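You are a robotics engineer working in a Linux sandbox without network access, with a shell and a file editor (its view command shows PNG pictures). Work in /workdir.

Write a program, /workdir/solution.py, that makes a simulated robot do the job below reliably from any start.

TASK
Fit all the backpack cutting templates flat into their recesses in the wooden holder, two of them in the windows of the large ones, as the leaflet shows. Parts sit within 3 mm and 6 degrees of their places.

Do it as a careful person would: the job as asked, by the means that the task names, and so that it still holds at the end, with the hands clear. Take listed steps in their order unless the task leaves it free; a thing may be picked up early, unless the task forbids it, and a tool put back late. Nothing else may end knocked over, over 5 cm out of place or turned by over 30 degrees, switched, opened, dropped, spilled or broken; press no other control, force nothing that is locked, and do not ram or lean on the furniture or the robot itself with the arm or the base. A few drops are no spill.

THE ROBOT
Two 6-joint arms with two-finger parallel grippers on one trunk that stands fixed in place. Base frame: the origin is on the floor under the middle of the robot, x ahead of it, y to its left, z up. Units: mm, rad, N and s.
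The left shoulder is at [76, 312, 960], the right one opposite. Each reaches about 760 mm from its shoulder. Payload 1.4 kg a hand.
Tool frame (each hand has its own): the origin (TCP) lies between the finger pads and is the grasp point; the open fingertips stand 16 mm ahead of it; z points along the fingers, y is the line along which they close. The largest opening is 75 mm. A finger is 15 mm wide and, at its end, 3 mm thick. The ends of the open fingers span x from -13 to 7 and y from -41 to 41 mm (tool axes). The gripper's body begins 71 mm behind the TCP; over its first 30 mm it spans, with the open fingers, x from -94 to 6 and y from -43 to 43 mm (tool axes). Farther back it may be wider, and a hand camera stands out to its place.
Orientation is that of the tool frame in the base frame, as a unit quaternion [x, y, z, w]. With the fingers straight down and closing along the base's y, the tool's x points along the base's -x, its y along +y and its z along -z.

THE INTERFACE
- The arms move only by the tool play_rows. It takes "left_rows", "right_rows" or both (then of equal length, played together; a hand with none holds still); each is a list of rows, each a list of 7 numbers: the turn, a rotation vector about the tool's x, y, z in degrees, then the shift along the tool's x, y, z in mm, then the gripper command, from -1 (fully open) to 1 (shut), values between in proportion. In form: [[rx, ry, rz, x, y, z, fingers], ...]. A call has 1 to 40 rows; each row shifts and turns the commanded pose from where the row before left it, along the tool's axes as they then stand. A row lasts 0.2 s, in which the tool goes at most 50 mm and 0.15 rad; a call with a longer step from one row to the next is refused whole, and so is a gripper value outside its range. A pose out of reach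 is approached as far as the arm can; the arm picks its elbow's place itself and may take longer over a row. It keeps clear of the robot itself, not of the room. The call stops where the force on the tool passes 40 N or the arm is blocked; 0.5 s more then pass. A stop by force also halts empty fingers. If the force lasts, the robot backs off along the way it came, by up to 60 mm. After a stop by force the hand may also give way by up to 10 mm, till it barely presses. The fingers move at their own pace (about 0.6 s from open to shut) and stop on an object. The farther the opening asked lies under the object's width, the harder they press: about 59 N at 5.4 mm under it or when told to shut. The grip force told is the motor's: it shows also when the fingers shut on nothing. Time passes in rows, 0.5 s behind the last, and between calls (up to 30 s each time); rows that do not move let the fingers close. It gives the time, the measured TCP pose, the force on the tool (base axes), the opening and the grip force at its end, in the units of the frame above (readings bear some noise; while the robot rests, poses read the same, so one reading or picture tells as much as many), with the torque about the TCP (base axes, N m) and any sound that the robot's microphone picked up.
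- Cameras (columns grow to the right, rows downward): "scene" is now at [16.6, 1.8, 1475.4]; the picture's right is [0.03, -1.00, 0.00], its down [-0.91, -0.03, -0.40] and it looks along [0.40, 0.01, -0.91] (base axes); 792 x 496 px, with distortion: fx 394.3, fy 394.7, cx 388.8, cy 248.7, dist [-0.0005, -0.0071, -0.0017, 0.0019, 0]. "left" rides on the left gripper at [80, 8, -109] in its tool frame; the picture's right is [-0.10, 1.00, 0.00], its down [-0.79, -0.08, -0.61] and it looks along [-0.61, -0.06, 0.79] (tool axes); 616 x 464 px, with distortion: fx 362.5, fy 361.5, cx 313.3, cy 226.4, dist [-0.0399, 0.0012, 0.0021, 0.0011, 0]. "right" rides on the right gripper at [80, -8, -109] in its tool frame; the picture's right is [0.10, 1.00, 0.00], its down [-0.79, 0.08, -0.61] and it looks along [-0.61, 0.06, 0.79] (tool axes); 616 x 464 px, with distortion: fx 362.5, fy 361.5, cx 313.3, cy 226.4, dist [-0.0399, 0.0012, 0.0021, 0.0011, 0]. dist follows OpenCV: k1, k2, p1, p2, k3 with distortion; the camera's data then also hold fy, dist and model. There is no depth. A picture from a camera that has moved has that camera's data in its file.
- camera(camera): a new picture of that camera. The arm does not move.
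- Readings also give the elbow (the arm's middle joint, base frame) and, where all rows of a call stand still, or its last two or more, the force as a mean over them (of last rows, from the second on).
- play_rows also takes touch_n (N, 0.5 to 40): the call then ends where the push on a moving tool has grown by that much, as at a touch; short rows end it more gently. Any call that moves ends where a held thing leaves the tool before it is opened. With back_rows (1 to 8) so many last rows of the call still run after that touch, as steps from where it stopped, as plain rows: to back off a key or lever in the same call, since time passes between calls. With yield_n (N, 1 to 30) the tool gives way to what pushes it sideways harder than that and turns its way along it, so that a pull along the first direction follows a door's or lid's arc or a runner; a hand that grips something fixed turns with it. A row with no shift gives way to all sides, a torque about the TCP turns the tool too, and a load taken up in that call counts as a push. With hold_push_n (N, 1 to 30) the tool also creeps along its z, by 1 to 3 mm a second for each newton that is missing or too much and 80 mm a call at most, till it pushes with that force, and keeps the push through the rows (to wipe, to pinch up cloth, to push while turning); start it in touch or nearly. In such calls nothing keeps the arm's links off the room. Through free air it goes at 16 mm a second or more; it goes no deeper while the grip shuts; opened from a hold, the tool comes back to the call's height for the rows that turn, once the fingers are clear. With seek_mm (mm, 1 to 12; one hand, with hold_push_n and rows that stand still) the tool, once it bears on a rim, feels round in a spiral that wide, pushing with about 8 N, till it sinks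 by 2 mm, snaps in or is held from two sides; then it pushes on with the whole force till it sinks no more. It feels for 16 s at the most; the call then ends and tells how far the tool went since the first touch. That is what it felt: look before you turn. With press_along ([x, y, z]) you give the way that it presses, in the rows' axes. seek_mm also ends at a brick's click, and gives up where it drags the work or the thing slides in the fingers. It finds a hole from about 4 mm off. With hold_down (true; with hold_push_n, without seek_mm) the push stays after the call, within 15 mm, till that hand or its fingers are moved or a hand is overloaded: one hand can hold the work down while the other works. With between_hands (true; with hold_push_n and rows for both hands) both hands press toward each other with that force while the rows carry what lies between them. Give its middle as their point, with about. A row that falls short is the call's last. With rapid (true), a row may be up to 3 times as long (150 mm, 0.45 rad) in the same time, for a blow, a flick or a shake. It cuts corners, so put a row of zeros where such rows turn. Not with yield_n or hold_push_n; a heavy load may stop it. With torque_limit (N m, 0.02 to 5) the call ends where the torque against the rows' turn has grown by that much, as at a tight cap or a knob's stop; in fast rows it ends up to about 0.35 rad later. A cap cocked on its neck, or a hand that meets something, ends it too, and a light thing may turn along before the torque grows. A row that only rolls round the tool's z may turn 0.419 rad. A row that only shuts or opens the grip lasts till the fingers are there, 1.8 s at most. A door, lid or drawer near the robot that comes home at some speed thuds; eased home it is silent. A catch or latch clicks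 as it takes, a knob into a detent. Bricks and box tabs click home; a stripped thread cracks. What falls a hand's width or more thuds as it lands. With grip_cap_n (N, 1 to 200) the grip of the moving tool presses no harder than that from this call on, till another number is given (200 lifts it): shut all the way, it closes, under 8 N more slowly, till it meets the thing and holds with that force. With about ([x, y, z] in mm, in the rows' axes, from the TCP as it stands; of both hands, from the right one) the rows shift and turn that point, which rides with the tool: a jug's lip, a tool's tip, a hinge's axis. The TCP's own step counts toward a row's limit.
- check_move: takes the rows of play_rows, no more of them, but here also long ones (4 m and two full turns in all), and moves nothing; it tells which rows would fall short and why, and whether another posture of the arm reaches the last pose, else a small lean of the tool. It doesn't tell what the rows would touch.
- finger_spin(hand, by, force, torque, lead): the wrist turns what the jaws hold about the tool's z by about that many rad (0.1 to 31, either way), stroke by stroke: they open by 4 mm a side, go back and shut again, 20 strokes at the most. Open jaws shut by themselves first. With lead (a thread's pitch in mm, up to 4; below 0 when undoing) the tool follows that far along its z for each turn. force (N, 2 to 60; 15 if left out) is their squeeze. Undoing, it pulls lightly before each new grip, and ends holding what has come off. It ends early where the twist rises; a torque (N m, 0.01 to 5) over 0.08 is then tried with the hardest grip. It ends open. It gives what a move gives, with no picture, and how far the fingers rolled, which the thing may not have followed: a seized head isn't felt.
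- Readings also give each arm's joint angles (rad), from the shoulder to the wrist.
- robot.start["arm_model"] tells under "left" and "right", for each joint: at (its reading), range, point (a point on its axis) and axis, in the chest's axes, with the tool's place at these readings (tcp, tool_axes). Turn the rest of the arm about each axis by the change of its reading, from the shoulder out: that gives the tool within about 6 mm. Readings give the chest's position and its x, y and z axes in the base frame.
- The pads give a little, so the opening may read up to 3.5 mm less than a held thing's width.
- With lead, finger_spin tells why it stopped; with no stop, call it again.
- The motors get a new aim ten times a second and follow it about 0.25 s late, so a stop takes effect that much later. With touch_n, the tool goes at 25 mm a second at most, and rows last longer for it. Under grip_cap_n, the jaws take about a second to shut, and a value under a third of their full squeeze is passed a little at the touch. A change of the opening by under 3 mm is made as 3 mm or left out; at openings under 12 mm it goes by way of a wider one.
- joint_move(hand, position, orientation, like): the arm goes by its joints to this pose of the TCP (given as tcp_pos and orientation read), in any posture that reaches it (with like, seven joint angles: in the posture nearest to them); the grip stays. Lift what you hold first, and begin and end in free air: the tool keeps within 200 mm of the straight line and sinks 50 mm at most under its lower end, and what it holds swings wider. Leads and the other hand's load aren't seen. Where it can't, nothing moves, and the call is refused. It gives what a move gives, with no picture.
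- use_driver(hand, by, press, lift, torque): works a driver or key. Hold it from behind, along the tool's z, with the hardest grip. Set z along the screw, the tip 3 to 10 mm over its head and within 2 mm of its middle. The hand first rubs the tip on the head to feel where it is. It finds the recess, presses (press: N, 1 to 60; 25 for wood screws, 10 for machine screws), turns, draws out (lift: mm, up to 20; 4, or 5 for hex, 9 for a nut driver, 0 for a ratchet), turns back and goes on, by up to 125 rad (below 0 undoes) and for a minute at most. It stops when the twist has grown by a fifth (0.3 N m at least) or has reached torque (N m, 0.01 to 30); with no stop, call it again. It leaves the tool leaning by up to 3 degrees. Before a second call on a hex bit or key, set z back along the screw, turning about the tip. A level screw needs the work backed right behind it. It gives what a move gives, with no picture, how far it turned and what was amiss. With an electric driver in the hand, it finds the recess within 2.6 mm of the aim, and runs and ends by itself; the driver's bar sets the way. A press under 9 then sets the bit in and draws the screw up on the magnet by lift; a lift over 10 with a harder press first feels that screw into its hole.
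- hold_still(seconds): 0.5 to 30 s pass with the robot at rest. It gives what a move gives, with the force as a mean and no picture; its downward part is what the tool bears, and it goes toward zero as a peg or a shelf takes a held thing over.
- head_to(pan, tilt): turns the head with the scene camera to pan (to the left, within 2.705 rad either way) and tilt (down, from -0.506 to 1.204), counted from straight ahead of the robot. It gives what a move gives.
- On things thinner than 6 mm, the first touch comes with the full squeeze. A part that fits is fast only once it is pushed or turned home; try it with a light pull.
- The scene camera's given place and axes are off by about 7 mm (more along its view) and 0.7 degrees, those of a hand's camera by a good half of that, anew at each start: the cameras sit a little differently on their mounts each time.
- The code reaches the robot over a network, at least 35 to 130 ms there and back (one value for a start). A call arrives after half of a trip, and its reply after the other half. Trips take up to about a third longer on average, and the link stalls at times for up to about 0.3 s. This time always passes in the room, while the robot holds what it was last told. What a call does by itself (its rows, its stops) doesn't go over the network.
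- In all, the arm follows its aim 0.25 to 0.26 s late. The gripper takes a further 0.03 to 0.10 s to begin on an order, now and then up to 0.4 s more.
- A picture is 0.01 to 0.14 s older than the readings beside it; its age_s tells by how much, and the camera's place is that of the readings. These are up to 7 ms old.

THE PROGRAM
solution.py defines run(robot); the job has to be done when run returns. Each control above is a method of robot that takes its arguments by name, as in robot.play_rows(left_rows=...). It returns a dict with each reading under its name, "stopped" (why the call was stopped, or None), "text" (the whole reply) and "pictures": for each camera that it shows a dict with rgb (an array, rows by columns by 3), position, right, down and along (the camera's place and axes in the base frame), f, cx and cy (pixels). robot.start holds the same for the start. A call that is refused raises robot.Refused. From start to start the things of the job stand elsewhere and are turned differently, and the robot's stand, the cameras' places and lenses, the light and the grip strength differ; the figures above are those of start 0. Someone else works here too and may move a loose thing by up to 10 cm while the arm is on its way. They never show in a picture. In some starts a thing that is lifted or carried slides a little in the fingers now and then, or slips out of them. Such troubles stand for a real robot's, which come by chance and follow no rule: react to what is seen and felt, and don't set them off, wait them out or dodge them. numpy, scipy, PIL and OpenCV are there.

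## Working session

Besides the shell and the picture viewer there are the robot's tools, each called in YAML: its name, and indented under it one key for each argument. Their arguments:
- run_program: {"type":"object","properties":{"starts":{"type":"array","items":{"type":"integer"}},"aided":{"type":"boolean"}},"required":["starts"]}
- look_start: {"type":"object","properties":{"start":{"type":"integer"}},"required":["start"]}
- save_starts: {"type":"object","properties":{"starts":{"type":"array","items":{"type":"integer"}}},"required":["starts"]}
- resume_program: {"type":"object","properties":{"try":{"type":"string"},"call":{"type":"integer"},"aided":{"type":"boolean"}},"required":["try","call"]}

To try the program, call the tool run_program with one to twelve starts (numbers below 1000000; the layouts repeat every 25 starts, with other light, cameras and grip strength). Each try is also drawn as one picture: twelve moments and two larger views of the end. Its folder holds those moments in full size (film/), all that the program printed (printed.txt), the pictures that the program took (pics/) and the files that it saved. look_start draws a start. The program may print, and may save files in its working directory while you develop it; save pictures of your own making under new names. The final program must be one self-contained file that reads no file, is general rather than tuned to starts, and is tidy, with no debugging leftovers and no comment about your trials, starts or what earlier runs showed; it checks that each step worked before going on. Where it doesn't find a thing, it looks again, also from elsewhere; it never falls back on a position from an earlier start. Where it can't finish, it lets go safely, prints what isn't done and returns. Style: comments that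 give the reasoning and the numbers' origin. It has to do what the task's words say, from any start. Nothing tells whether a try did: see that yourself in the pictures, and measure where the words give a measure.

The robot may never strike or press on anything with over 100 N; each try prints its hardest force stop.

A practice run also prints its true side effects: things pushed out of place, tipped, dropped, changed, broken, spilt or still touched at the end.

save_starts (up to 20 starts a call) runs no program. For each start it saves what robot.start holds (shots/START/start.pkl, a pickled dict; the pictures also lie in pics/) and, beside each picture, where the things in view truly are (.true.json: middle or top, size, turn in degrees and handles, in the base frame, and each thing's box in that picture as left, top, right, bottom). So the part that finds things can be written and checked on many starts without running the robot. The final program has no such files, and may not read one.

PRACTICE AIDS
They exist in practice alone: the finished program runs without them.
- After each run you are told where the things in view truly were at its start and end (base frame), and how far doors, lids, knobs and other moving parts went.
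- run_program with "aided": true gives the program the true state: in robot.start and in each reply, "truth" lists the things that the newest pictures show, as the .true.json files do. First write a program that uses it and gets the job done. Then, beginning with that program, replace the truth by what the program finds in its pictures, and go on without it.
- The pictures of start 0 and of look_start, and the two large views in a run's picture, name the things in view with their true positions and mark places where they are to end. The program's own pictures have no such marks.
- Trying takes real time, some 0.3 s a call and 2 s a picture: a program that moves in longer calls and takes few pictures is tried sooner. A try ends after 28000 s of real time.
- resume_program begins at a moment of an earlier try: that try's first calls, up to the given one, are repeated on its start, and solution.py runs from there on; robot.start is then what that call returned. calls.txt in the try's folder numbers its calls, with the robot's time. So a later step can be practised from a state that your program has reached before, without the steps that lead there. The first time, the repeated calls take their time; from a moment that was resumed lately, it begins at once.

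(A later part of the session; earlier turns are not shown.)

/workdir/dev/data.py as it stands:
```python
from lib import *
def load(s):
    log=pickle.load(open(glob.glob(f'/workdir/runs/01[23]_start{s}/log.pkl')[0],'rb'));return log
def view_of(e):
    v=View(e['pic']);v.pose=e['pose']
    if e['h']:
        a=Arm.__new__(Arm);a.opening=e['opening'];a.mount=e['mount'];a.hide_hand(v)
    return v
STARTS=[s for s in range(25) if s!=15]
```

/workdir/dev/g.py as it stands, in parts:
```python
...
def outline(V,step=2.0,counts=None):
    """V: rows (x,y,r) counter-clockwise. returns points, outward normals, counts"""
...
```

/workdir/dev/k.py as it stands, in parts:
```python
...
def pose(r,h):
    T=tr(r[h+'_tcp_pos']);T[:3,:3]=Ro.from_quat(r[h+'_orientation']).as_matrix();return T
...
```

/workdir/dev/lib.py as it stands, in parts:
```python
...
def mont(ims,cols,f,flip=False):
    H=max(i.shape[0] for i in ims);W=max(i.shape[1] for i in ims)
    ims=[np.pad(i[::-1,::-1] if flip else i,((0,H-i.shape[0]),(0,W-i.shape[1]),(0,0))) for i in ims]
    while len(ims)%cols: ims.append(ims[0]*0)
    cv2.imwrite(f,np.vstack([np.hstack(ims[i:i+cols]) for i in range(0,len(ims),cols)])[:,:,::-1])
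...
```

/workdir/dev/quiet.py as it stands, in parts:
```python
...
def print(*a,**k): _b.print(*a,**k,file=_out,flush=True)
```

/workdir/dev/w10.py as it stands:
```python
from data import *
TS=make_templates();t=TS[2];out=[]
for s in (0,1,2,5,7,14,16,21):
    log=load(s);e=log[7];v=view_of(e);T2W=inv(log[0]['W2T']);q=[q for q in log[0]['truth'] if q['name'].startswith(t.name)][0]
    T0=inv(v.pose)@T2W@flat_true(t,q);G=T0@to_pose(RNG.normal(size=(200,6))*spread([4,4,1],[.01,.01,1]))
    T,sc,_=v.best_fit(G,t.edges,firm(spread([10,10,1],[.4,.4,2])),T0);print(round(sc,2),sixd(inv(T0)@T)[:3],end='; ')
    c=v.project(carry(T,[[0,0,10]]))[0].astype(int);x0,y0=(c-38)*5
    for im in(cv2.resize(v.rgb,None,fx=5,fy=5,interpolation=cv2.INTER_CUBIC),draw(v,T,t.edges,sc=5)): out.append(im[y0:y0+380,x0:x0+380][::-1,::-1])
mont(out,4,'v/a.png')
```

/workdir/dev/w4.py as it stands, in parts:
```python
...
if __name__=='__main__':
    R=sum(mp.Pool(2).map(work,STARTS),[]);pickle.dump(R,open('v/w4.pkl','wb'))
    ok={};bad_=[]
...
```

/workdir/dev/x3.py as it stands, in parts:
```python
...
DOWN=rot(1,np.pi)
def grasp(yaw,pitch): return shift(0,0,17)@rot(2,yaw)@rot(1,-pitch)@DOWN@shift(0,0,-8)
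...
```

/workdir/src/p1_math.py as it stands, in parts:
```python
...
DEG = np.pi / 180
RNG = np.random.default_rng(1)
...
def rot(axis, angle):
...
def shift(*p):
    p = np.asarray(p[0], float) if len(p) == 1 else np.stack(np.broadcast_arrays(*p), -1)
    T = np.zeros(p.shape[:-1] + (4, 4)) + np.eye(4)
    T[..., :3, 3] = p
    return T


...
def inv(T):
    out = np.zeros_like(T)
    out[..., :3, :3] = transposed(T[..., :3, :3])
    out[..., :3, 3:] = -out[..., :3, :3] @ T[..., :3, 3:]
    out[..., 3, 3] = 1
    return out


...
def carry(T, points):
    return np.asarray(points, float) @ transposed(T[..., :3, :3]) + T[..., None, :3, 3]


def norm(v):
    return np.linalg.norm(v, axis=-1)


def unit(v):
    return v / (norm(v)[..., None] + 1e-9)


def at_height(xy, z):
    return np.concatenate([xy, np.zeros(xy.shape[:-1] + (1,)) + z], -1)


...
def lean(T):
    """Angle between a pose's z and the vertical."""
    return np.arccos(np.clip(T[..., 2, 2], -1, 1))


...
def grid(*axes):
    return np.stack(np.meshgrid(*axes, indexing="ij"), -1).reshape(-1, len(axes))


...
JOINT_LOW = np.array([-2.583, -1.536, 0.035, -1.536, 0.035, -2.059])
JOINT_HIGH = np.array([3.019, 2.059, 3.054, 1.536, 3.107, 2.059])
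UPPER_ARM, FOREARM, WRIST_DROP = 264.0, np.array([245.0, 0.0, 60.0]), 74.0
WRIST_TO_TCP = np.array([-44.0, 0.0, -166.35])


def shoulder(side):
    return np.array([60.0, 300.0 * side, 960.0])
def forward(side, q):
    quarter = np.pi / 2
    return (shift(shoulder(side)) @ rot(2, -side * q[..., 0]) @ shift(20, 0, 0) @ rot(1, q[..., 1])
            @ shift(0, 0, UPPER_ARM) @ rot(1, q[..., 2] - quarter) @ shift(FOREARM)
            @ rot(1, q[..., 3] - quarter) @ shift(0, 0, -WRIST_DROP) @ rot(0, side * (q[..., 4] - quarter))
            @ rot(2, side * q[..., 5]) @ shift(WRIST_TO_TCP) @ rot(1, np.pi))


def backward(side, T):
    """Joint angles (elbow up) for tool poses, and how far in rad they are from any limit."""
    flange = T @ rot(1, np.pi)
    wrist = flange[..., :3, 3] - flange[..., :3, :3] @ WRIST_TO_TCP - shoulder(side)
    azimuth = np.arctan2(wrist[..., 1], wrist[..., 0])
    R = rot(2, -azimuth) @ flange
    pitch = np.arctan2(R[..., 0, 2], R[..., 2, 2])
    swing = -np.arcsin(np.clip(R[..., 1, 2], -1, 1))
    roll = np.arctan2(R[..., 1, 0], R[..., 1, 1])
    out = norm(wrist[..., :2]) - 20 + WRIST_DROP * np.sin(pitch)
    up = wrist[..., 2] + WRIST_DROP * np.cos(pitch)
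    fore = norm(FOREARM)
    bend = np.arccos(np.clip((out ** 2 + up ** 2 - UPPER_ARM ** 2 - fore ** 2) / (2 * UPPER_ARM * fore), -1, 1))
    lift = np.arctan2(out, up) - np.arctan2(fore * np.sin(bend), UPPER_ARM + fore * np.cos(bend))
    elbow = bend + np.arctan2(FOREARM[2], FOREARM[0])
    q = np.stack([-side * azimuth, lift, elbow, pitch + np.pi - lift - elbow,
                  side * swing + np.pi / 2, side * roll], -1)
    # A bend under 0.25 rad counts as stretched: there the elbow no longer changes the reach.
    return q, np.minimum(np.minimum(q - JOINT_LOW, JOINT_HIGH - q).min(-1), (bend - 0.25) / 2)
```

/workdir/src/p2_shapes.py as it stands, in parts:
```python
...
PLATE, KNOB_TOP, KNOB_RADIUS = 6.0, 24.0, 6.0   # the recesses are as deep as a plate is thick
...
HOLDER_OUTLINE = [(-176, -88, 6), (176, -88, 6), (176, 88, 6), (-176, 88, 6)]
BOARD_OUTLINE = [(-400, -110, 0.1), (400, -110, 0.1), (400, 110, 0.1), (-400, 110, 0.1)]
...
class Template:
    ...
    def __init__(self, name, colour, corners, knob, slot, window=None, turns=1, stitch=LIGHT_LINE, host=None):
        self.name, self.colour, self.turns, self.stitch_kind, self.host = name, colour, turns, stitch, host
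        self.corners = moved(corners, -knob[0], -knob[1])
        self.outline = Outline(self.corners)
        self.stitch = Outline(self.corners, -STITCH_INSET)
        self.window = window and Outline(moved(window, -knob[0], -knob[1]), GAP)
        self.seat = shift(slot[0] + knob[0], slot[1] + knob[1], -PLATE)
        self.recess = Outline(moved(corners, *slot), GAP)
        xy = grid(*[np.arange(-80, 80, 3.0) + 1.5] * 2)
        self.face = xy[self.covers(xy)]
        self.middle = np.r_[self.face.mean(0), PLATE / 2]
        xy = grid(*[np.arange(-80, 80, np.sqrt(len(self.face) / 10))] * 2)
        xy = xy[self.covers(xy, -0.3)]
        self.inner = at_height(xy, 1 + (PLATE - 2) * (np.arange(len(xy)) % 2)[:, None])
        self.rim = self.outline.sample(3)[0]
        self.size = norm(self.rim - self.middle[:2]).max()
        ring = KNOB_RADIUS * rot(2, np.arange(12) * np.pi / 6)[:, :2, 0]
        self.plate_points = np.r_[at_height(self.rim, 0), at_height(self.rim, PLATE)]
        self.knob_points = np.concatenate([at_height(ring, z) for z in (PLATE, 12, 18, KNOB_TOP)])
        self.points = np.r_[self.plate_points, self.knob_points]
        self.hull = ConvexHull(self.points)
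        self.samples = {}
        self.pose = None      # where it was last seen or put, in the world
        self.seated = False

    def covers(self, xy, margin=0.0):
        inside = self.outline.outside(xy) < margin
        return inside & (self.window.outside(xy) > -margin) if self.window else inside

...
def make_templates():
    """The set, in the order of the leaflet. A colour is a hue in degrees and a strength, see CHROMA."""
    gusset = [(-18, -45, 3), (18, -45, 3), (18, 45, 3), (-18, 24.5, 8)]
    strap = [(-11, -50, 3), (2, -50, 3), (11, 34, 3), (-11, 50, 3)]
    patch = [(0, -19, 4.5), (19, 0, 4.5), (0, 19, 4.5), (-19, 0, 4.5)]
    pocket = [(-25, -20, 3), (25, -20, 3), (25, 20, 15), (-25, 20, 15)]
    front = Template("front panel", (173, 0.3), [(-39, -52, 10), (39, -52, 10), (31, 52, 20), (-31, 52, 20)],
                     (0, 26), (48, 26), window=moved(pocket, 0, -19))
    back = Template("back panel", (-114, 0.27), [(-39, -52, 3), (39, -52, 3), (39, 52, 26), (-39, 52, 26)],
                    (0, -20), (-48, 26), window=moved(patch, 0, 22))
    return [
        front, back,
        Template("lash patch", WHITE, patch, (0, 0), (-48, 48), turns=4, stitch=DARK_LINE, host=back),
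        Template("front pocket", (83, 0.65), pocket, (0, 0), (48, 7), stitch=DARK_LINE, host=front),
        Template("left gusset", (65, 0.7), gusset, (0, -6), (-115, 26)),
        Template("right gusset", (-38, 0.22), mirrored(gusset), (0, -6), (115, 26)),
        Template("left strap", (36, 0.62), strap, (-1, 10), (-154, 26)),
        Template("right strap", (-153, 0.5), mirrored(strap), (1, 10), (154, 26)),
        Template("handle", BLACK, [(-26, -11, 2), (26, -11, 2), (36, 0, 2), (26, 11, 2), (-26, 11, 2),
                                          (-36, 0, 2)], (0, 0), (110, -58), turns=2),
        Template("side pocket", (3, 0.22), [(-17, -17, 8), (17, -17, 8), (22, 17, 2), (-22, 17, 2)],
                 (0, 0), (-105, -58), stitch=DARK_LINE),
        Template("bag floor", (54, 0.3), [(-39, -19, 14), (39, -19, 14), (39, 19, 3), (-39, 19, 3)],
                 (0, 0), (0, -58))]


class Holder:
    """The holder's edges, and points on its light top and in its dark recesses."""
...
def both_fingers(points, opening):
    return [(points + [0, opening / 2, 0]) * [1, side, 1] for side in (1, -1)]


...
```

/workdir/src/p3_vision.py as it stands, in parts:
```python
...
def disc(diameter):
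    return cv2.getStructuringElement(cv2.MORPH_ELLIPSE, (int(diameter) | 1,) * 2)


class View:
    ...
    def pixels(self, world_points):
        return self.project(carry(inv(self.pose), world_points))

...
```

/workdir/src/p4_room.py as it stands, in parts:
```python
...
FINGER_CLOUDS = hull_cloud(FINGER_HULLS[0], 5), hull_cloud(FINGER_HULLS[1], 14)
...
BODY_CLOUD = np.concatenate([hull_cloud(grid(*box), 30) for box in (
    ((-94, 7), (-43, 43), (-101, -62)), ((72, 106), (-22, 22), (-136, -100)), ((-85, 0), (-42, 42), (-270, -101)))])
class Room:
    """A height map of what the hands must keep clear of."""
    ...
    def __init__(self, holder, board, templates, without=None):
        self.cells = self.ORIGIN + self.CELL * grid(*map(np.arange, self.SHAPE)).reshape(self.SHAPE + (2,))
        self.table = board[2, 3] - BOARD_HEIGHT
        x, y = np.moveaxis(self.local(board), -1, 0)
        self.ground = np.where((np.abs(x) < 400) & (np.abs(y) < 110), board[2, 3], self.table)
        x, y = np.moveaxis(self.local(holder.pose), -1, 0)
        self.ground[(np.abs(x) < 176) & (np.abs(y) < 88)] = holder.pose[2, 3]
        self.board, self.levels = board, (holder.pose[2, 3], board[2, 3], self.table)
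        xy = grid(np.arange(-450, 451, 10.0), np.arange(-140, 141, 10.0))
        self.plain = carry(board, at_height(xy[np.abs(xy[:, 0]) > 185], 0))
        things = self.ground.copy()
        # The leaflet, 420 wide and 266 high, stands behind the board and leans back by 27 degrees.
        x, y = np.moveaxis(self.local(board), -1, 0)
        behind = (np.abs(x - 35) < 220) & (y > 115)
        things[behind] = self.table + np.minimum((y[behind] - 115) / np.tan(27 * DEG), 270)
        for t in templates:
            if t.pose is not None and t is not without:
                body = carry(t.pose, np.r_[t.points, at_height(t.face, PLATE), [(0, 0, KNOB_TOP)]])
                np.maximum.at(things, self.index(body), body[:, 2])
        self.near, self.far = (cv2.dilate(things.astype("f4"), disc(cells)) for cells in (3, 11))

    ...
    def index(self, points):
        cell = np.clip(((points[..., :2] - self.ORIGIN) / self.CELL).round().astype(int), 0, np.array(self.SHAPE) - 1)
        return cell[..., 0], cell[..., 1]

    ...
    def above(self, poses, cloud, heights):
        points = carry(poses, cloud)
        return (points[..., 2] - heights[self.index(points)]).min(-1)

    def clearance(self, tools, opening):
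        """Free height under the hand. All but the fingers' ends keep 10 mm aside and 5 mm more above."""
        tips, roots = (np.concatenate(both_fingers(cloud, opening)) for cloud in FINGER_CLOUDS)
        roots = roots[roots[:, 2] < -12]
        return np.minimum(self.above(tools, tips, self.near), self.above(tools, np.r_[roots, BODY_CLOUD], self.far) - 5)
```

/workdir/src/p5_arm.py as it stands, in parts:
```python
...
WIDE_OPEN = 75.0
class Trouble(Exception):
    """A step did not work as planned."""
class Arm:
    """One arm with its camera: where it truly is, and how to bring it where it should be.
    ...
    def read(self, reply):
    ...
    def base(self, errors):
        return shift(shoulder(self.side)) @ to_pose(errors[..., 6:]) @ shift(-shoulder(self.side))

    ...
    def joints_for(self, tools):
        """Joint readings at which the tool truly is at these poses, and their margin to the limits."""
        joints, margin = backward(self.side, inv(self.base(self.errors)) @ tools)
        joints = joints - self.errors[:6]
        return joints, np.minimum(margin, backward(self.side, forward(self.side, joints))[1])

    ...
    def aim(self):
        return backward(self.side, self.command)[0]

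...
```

View /workdir/v/a.png

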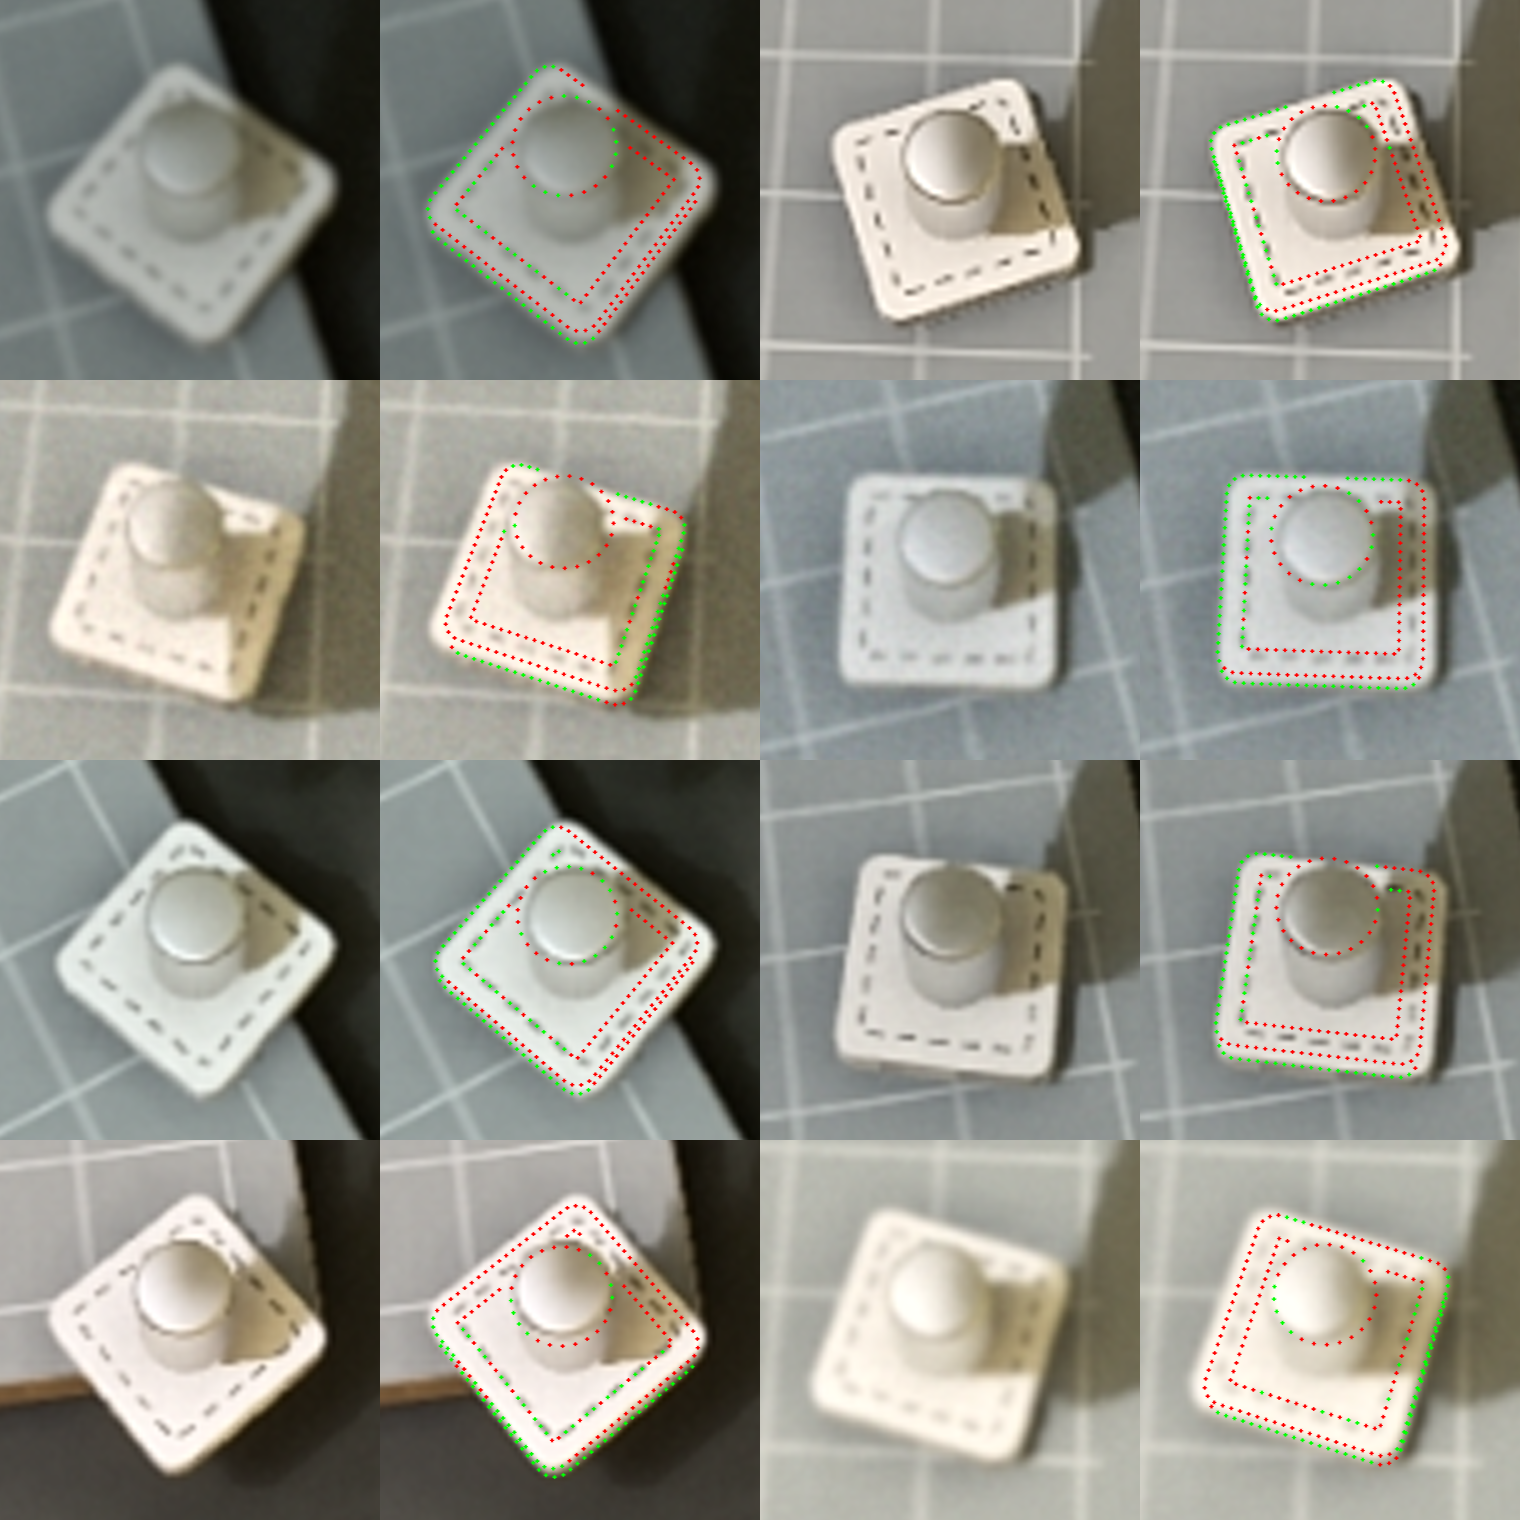

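```bash
cd /workdir; export OMP_NUM_THREADS=1 OPENBLAS_NUM_THREADS=1; python dev/w10.py; python -c "
import cv2;i=cv2.imread('v/a.png');cv2.imwrite('v/a.png',cv2.resize(i[:760],None,fx=.8,fy=.8,interpolation=cv2.INTER_AREA))"; python dev/w4.py x
```

```text
0.59 [ 5.67  1.1  -0.07]; 0.68 [-3.11 -3.2   1.  ]; 0.51 [ 0.24 -4.78  0.93]; 0.63 [-2.47 -2.76  0.59]; 0.7 [5.04 0.7  0.82]; 0.57 [ 0.19 -4.71  0.9 ]; 0.7 [-3.04 -1.63  0.44]; 0.54 [-2.39 -4.56  0.44]; 4 12 7 lash patc 113/105 0.30 d3 y36; 14 7 lash patc 0/15 0.53 d7 y0; 19 17 left stra 117/105 0.31 d17 y132; 22 17 left stra 101/99 0.40 d18 y85
handle 0.37 0.89; handle* 0.37 0.38; lash patc 0.42 0.60; lash patc* 0.32 0.43; left stra* 0.35 0.76; right gus* 0.52 0.52; right str* 0.42 0.76; side pock* 0.46 0.64 1.7450398626461836
```

View /workdir/v/a.png

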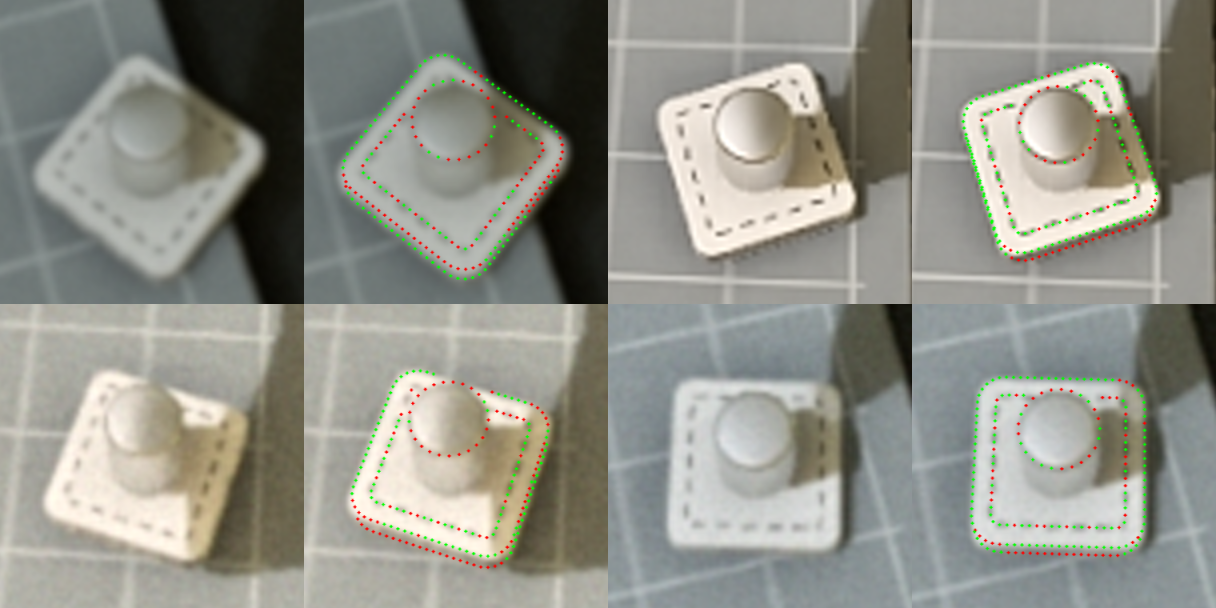

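```bash
cd /workdir; export OMP_NUM_THREADS=1 OPENBLAS_NUM_THREADS=1; sed -i 's/patch = \[(0, -19, 4.5), (19, 0, 4.5), (0, 19, 4.5), (-19, 0, 4.5)\]/patch = [(0, -19, 3.5), (19, 0, 3.5), (0, 19, 3.5), (-19, 0, 3.5)]/' src/p2_shapes.py; python dev/w4.py; cat > dev/y1.py <<'E'
from data import *
TS=make_templates();N={t.name:t for t in TS};R=pickle.load(open('v/w4.pkl','rb'));ims=[];L={}
for s in STARTS:
    log=load(s);H=log[0]['holder'];B=H@shift(0,-14,-18);im=np.full((200,500,3),40,'u1');f=lambda p:(np.c_[p[:,0]+500,160-p[:,1]]*.5*16).astype('i4')
    cv2.fillPoly(im,[f(np.array(BOARD_OUTLINE))],(120,120,120),shift=4);cv2.fillPoly(im,[f(np.array(HOLDER_OUTLINE)+[0,14,0])],(190,160,110),shift=4);L[s]=dict(holder=H,poses={})
    for r in R:
        if r[0]!=s or r[4] is None: continue
        t=N[r[2]];P=inv(B)@r[4];L[s]['poses'][t.name]=r[4];c=(255,80,80) if r[7]>80 else (255,255,0) if r[7]>8 else (120,220,255)
        cv2.polylines(im,[cv2.convexHull(f(carry(P,t.plate_points)))],True,c,1,cv2.LINE_AA,4);cv2.fillConvexPoly(im,cv2.convexHull(f(carry(P,t.knob_points))),c,cv2.LINE_AA,4)
    cv2.putText(im,f'{s} {H[0,3]:.0f} {H[1,3]:.0f}',(190,70),0,.5,(0,0,0),1);ims.append(im[:180])
pickle.dump(L,open('v/layouts.pkl','wb'));mont(ims,3,'v/a.png')
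E
python dev/y1.py
```

```text
4 5 7 lash patc 0/13 0.59 d5 y0; 12 7 lash patc 113/105 0.30 d4 y6; 16 5 front pan 0/1 0.81 d15 y0; 22 17 left stra 101/99 0.40 d17 y82
back pane 0.67 0.83; bag floor 0.71 0.90; front pan 0.66 0.83; front poc 0.57 0.72; handle 0.37 0.89; handle* 0.37 0.38; lash patc 0.43 0.54; lash patc* 0.32 0.43; left guss 0.88 0.96; left stra 0.74 0.84; left stra* 0.35 0.74; right gus 0.76 0.87; right gus* 0.52 0.52; right str 0.71 0.82; right str* 0.42 0.76; side pock 0.46 0.74; side pock* 0.46 0.63 0.8080959690339637
```

View /workdir/v/a.png

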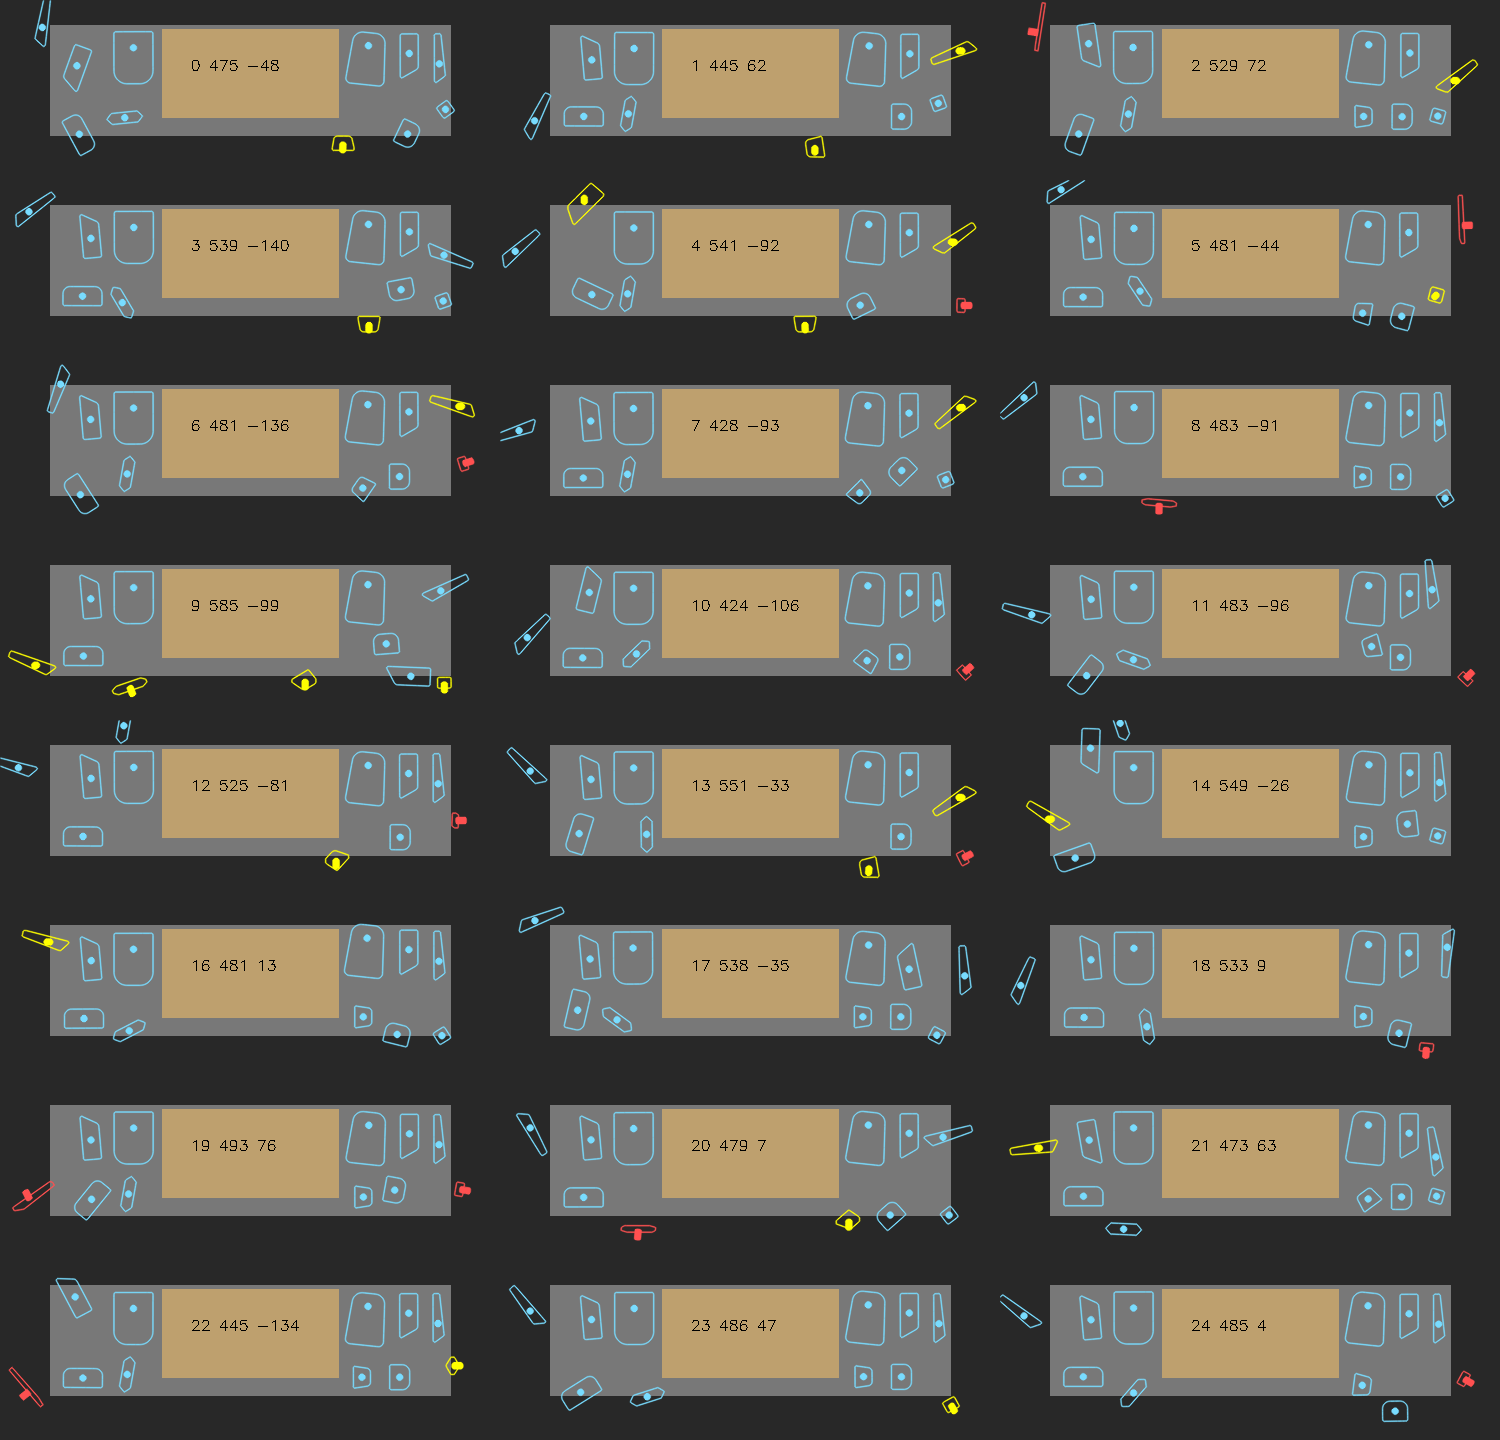

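```bash
cd /workdir; cat > dev/y2.py <<'E'
from data import *
ims=[]
for s in (9,12,19,22):
    e=load(s)[0];v=view_of(e);B=e['holder']@shift(0,-14,-18);im=v.rgb.copy()
    for P in (at_height(np.array(BOARD_OUTLINE)[:,:2],0),[(-175,115,-18),(245,115,-18),(245,250,248),(-175,250,248)]):
        for u in v.pixels(carry(B,P)): cv2.circle(im,tuple(u.round().astype(int)),3,(255,0,0),1)
    ims.append(im[:400,30:760])
mont(ims,2,'v/a.png')
E
python dev/y2.py
```

```text
(no output)
```

View /workdir/v/a.png

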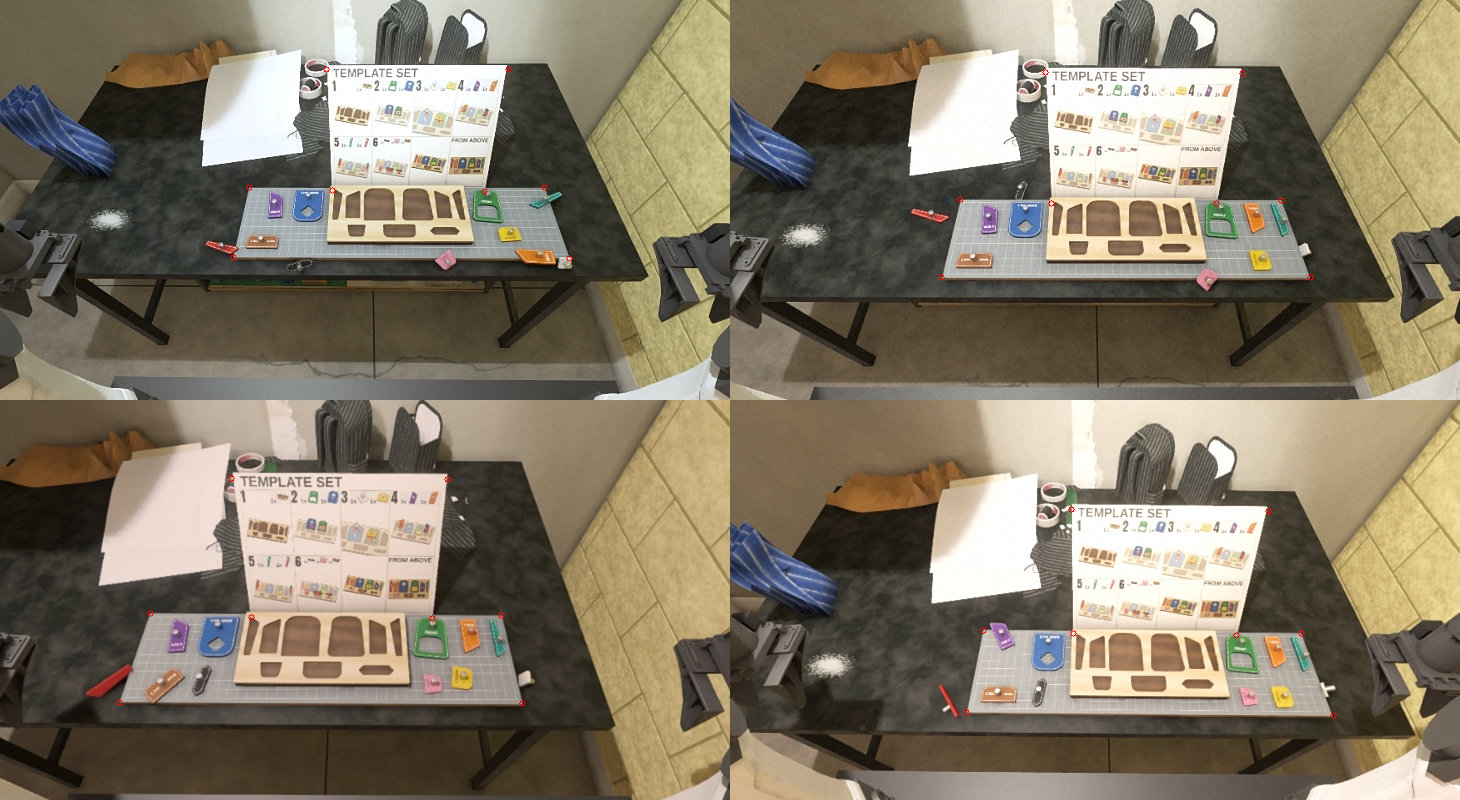

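```bash
cd /workdir; python - <<'E'
import re
p='src/p1_math.py';s=open(p).read()
s=s.replace('''    """Joint angles (elbow up) for tool poses, and how far in rad they are from any limit."""''','''    """Joint angles (elbow up) for tool poses. Out of reach, the elbow comes out straight."""''')
old=s[s.index("    elbow = bend + np.arctan2(FOREARM[2], FOREARM[0])"):]
new='''    elbow = bend + STRAIGHT_ELBOW
    return np.stack([-side * azimuth, lift, elbow, pitch + np.pi - lift - elbow,
                     side * swing + np.pi / 2, side * roll], -1)


def slack(q):
    """How far in rad joint angles are from any limit. Within 0.25 rad of straight, the elbow adds no reach."""
    return np.minimum(np.minimum(q - JOINT_LOW, JOINT_HIGH - q).min(-1), (q[..., 2] - STRAIGHT_ELBOW - 0.25) / 2)
'''
s=s.replace(old,new).replace("WRIST_TO_TCP = np.array([-44.0, 0.0, -166.35])\n","WRIST_TO_TCP = np.array([-44.0, 0.0, -166.35])\nSTRAIGHT_ELBOW = np.arctan2(FOREARM[2], FOREARM[0])\nDOWN = rot(1, np.pi)   # the tool with its fingers straight down and its camera on the robot's side\n")
open(p,'w').write(s)
p='src/p5_arm.py';s=open(p).read()
s=s.replace('''        joints, margin = backward(self.side, inv(self.base(self.errors)) @ tools)
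        joints = joints - self.errors[:6]
        return joints, np.minimum(margin, backward(self.side, forward(self.side, joints))[1])''','''        true = backward(self.side, inv(self.base(self.errors)) @ tools)
        return true - self.errors[:6], np.minimum(slack(true), slack(true - self.errors[:6]))''')
s=s.replace("return backward(self.side, self.command)[0]","return backward(self.side, self.command)")
open(p,'w').write(s)
E
cat > src/p7_plan.py <<'E'


# -------------------------------------------------------------------------------------- planning
# Costs share one scale: 1 is a joint 0.1 rad from its limit, or a hand that leans by 30 degrees.

APPROACH, LIFT = 40.0, 32.0   # straight runs to a grasp and up from it; the lift clears other knobs
SPARE = 16.0                  # how much wider than their load the fingers open
REGRASP_COST = 2.5


def hand_clears(t, grasps, width):
    """Whether the hand, opened a little, stays 2 mm off the template's plate and knob."""
    points = carry(grasps, np.concatenate([BODY_CLOUD] + [
        finger for cloud in FINGER_CLOUDS for finger in both_fingers(cloud, width + 5)]))
    hit = np.abs(points[..., 2] - PLATE / 2) < PLATE / 2 + 2.2
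    hit[hit] = t.covers(points[hit][:, :2], 2)
    hit |= (norm(points[..., :2]) < KNOB_RADIUS + 2) & (np.abs(points[..., 2] - KNOB_TOP / 2) < KNOB_TOP / 2 + 2)
    return ~hit.any(1)


def grasps_of(t):
    """Ways to hold a template: tool poses in its frame, the widths between the pads, and costs."""
    # The pads meet a thing 7 mm from their ends, or 4 mm where it lies too low for that.
    turn, pitch, shallow = grid(np.arange(0, 360, 7.5) * DEG, np.arange(-90, 91, 7.5) * DEG, (0, 1)).T
    hands = rot(1, -pitch) @ DOWN @ shift(-1, 0, -9 - 3.5 * shallow)
    found, left = [], np.ones(len(turn), bool)
    for height in (15.8, 17.0, 18.2, 19.4, 20.6):   # on the knob, as low as the plate lets the fingers go
        poses = shift(0, 0, height) @ rot(2, turn) @ hands
        good = left.copy()
        good[left] = hand_clears(t, poses[left], 2 * KNOB_RADIUS)
        found.append((poses[good], 2 * KNOB_RADIUS, 0.25 * (height - 15.8) + 1.5 * shallow[good]))
        left &= ~good
    # A toppled template may also be taken by two parallel edges of its plate.
    for out in t.outline.out:
        ends = (t.rim @ out).min(), (t.rim @ out).max()
        if (t.outline.out @ out).min() < -0.999 and np.ptp(ends) < WIDE_OPEN - 2 * SPARE:
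            for aside in (-4, 0, 4):
                pads = rot(2, np.arctan2(*out[::-1]) - np.pi / 2) @ shift(aside, np.mean(ends), PLATE / 2)
                poses = pads @ hands[turn == 0]
                good = hand_clears(t, poses, np.ptp(ends))
                found.append((poses[good], np.ptp(ends), 0.5 + abs(aside) / 8 + shallow[turn == 0][good]))
    return (np.concatenate([f[0] for f in found]), np.concatenate([np.full(len(f[0]), f[1]) for f in found]),
            np.concatenate([f[2] for f in found]))


def strain(arm, tools):
    """The cost of working at tool poses. Near its limits an arm is coarse and has no room to correct."""
    margin = arm.joints_for(tools)[1]
    near = margin > 0.06
    for way in (shift(0, 0, LIFT) @ tools[near], tools[near] @ shift(0, 0, -APPROACH)):
        margin[near] = np.minimum(margin[near], arm.joints_for(way)[1] + 0.02)
    return np.where(margin > 0.06, 0.1 / np.maximum(margin, 0.06), np.inf)


class Planner:
    """Chooses for one template the arm, the grasp, and whether to set it down on the way."""

    def __init__(self, arms, room, t, seat):
        self.arms, self.room, self.t = arms, room, t
        self.seats = seat @ rot(2, 2 * np.pi * np.arange(t.turns) / t.turns)
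        t.grasps = t.grasps or grasps_of(t)
        self.grasps, self.widths, self.costs = t.grasps
        self.to_seat = {arm: self.seating(arm, self.grasps, self.widths).min(0) for arm in arms}
        self.stopovers = None

    def work(self, arm, tools, widths):
        """Strain, and a cost for little room; the fingertips may just touch the ground."""
        cost = strain(arm, tools)
        for width in np.unique(widths):
            these = np.isfinite(cost) & (widths == width)
            free = np.minimum(self.room.clearance(tools[these], width + SPARE),
                              self.room.clearance(tools[these] @ shift(0, 0, -APPROACH / 2), width + SPARE))
            cost[these] += np.where(free > -1, np.exp(-free / 2), np.inf)
        return cost

    def seating(self, arm, grasps, widths):
        """Costs by seat and grasp. The camera sees the recess best with the hand leaning back a little."""
        costs = np.array([self.work(arm, seat @ grasps, widths) for seat in self.seats])
        pitch = np.arctan2(-grasps[:, 2, 0], -grasps[:, 2, 2])
        return costs + ((pitch + 5 * DEG) / (30 * DEG)) ** 2

    def free_places(self):
        """Flat poses on the board with 10 mm free all round, and the cost of going on from each."""
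        if self.stopovers is None:
            t, room = self.t, self.room
            x, y, turn = grid(np.arange(-380, 381, 15.0), np.arange(-95, 96, 15.0), np.arange(0, 360, 15) * DEG).T
            poses = room.board @ shift(x, y, 0) @ rot(2, turn)
            cells = room.index(carry(poses, at_height(np.r_[t.rim[::2], t.face[::8]], 0)))
            level = room.board[2, 3]
            poses = RNG.permutation(poses[((room.far[cells] < level + 1) & (room.low[cells] > level - 1)).all(1)])[:1500]
            onward = np.full(len(poses), np.inf)
            for arm in self.arms:
                costs = self.to_seat[arm] + self.costs
                for i in np.argsort(costs)[:60]:
                    if np.isfinite(costs[i]):
                        onward = np.minimum(onward, costs[i] + strain(arm, poses @ self.grasps[i]))
            # From a place that gives no way to the seat, a second stopover may.
            self.stopovers = poses, np.minimum(onward, 12 + norm(poses[:, :3, 3] - self.seats[0, :3, 3]) / 50)
        return self.stopovers

    def setting_down(self, arm, grasps, widths, before):
        """The best way to set the template down: cost, grasp's index, pose at the release, pose at rest.

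        If the hand can't lean far enough, it lets go with the plate tilted on an edge, by up to 40
        degrees. That is short of the template's balance, so it settles flat.
        """
        places, onward = self.free_places()
        usable = np.flatnonzero(np.isfinite(before))
        if not len(usable) or not len(places):
            return np.inf, None, None, None
        i, j = RNG.choice(usable, 60000), RNG.integers(len(places), size=60000)
        away = unit(grasps[:, :2, 2])
        edge = shift(at_height(away * (away @ self.t.rim.T).max(1)[:, None], 0)) @ rot(2, np.arctan2(*away.T[::-1]))
        tilt = np.clip(np.pi - lean(grasps[i]) - RNG.uniform(20, 55, len(i)) * DEG, 0, 40 * DEG)
        poses = places[j] @ edge[i] @ rot(1, tilt) @ inv(edge)[i]
        costs = REGRASP_COST + before[i] + onward[j] + (tilt / (25 * DEG)) ** 2
        order = np.argsort(costs + strain(arm, poses @ grasps[i]))[:3000]
        costs = costs[order] + self.work(arm, poses[order] @ grasps[i[order]], widths[i[order]])
        best = order[costs.argmin()]
        return costs.min(), i[best], poses[best], places[j[best]]

    def pick(self, failures):
        """Arm, grasp and width for the template as it lies. Tool poses that have failed count against."""
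        tools, options = self.t.pose @ self.grasps, []
        again = sum(3 * (norm(tools[:, :3, :3] - T[:3, :3]).max(1) < 0.3) for T in failures)
        taking = {arm: self.work(arm, tools, self.widths) + self.costs + again for arm in self.arms}
        for arm in self.arms:
            costs = taking[arm] + self.to_seat[arm]
            options.append((costs.min(), costs.argmin(), arm, True))
        if min(option[0] for option in options) > REGRASP_COST + 1:
            options += [self.setting_down(arm, self.grasps, self.widths, taking[arm])[:2] + (arm, False)
                        for arm in self.arms]
        cost, i, arm, direct = min(options, key=lambda option: option[0])
        if not np.isfinite(cost):
            raise Trouble("no grasp reaches it")
        self.debug = cost
        return arm, self.grasps[i], self.widths[i], direct
E
python - <<'E'
p='/workdir/src/p2_shapes.py';s=open(p).read()
s=s.replace("        self.samples = {}\n","        self.samples, self.grasps = {}, None\n");open(p,'w').write(s)
p='/workdir/src/p4_room.py';s=open(p).read()
s=s.replace("        self.near, self.far = (","        self.low = cv2.erode(self.ground.astype(\"f4\"), disc(5))\n        self.near, self.far = (");open(p,'w').write(s)
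E
cat > dev/y3.py <<'E'
from data import *
import multiprocessing as mp
cv2.setNumThreads(1)
L=pickle.load(open('v/layouts.pkl','rb'));TS=make_templates();H=Holder(TS)
def mk(name,side):
    a=Arm.__new__(Arm);a.name=name;a.side=side;a.errors=np.zeros(12);return a
arms=[mk('left',1),mk('right',-1)]
def work(s):
    H.pose=L[s]['holder'];B=H.pose@shift(0,-14,-18);out=[];T0=time.time()
    for t in TS:
        t.pose=L[s]['poses'][t.name];room=None
    room=Room(H,B,[])
    for t in TS: t.pose=shift(0,0,-room.above(t.pose,t.points,room.low if lean(t.pose)>.1 else room.ground)*(1 if lean(t.pose)>1.3 or lean(t.pose)<.1 else 0))@t.pose
    for k,t in enumerate(TS):
        o=f'{k}'+('*' if lean(t.pose)>1.3 else "'" if lean(t.pose)>.15 else '')
        for n in range(3):
            P=Planner(arms,Room(H,B,TS,t),t,H.pose@t.seat)
            try: a,G,w,direct=P.pick([])
            except Trouble: o+=' NONE';break
            ph=np.degrees(np.arctan2(-G[2,0],-G[2,2]));o+=f' {a.name[0]}{ph:.0f}'+('e' if w!=12 else '')+f'({P.debug:.1f})'
            if direct: break
            c,i,Q,F=P.setting_down(a,G[None],np.array([w]),np.zeros(1));t.pose=F;o+=f'>{np.degrees(lean(Q)):.0f}'
        if P.debug>3.5 or '>' in o or 'NONE' in o if hasattr(P,'debug') else 1: out.append(o)
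        t.pose=H.pose@t.seat
    return f'{s} [{H.pose[0,3]:.0f} {H.pose[1,3]:.0f}] {time.time()-T0:.0f}s '+'; '.join(out)
if __name__=='__main__':
    t0=time.time()
    for t in TS: t.grasps=grasps_of(t)
    print(time.time()-t0,[len(t.grasps[0]) for t in TS])
    for r in mp.Pool(2).map(work,list(map(int,sys.argv[1:])) or STARTS): print(r)
E
export OMP_NUM_THREADS=1 OPENBLAS_NUM_THREADS=1; python dev/y3.py
```

```text
1.414844036102295 [1862, 1853, 2736, 2260, 2229, 2229, 1987, 1987, 2290, 2270, 2234]
0 [475 -48] 2s 5 l45(4.9)>0 r0(0.8)
1 [445 62] 2s 4 r0(4.5)>0 l-15(1.7)
2 [529 72] 4s 0 r38(3.5); 2 r45(5.1); 4 r0(9.1)>0 r53(5.8); 5 l53(5.6)>0 r-15(1.9); 6* l90(9.0)>35 l0(1.1); 9 l-37(3.7)
3 [539 -140] 4s 1 l45(19.2)>0 r45(5.2)>0 r-15(1.6); 4 r-22(3.6); 5 l8(6.5)>0 r-15(2.0); 6 l38(3.8); 10 r53(4.3)>2 r0(0.8)
4 [541 -92] 4s 1 l45(6.6)>1 l-30(3.2); 2* r90e(9.5)>36 r30(2.8); 4 r45(6.4)>2 r30(3.0); 5' l60(22.4)>10 r53(4.6)>1 r0(1.0); 7' r53(4.5)>2 r0(1.1)
5 [481 -44] 2s 5 l45(4.1); 7* r90(8.1)>35 r0(0.8)
6 [481 -136] 2s 1 r38(4.7)>1 r0(1.0); 2* NONE; 5 r45(4.4)
7 [428 -93] 2s 5 l45(4.2)
8 [483 -91] 3s 1 l0(4.8)>0 l-15(1.7); 5 l0(4.7)>0 r-15(1.8); 8* r75(5.4)>20 r0(0.7)
9 [585 -99] 6s 1 l45(8.1)>1 l45(4.3); 2' r38(3.8); 4 r0(6.9)>0 r38(4.0); 5 l38(7.1)>0 r38(3.6); 6' l0(6.5)>0 l38(3.5); 7 r45(5.6)>0 r-22(2.1); 10 r53(5.5)>2 r0(1.1)
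10 [424 -106] 2s 2* r90e(7.4)>36 r0(0.8); 5 l45(4.2)
11 [483 -96] 3s 1 l0(5.1)>0 l-15(2.0); 2* NONE; 5 l0(8.2)>0 r53(4.4)>1 r0(0.7)
12 [525 -81] 4s 1 l45(6.1)>1 l-22(2.7); 2* r83(8.1)>28 r30(2.8); 4 r45(5.4)>0 l-15(1.8); 5 l45(22.0)>0 r45(4.3); 8 l38(7.8)>2 r38(3.4)
13 [551 -33] 5s 1 l45(19.2)>0 l45(19.2)>0 l45(19.2)>0; 2* r90(11.7)>35 r38(3.6); 4 r53(6.0)>0 l-15(2.4); 5 l45(8.6)>0 l53(5.2); 6 l45(5.3)>2 l-15(1.8); 8 l38(3.5)
14 [549 -26] 4s 1 l45(5.6)>2 l-22(2.2); 2 r38(3.7); 4 r53(5.7)>0 l-15(1.8); 5 l45(8.6)>0 r53(5.1)>2 r-7(1.4); 7 r45(4.8)>1 r-15(1.4); 8 l38(7.4)>1 l38(3.4)
16 [481 13] 2s 4 r45(5.6)>0 l0(0.8)
17 [538 -35] 3s 1 l-15(6.0)>0 l-15(2.3); 4 r38(3.7); 5 l0(8.2)>0 r45(4.6)
18 [533 9] 3s 1 l-15(5.2)>0 l-7(1.6); 2* r-68e(10.1)>24 r38(4.1); 4 r0(7.5)>0 r45(4.3); 5 l45(4.2)
19 [493 76] 3s 2* r83(9.6)>29 l0(1.0); 4 r0(8.1)>0 l45(4.4); 6* NONE
20 [479 7] 2s 4 r45(4.5)>0 l0(0.8); 8* r75(5.7)>20 r0(0.7)
21 [473 63] 2s 2 r38(3.6); 4 r53(5.9)>0 l0(0.7)
22 [445 -134] 2s 5 l0(4.6)>0 r-15(1.6); 6* l68(4.7)>13 l0(1.0)
23 [486 47] 2s 2' r45(4.7); 4 r53(4.8)>0 l0(0.8)
24 [485 4] 2s 2* r83(7.1)>28 l-7(1.4); 4 r53(4.5)>0 l0(0.9)
```

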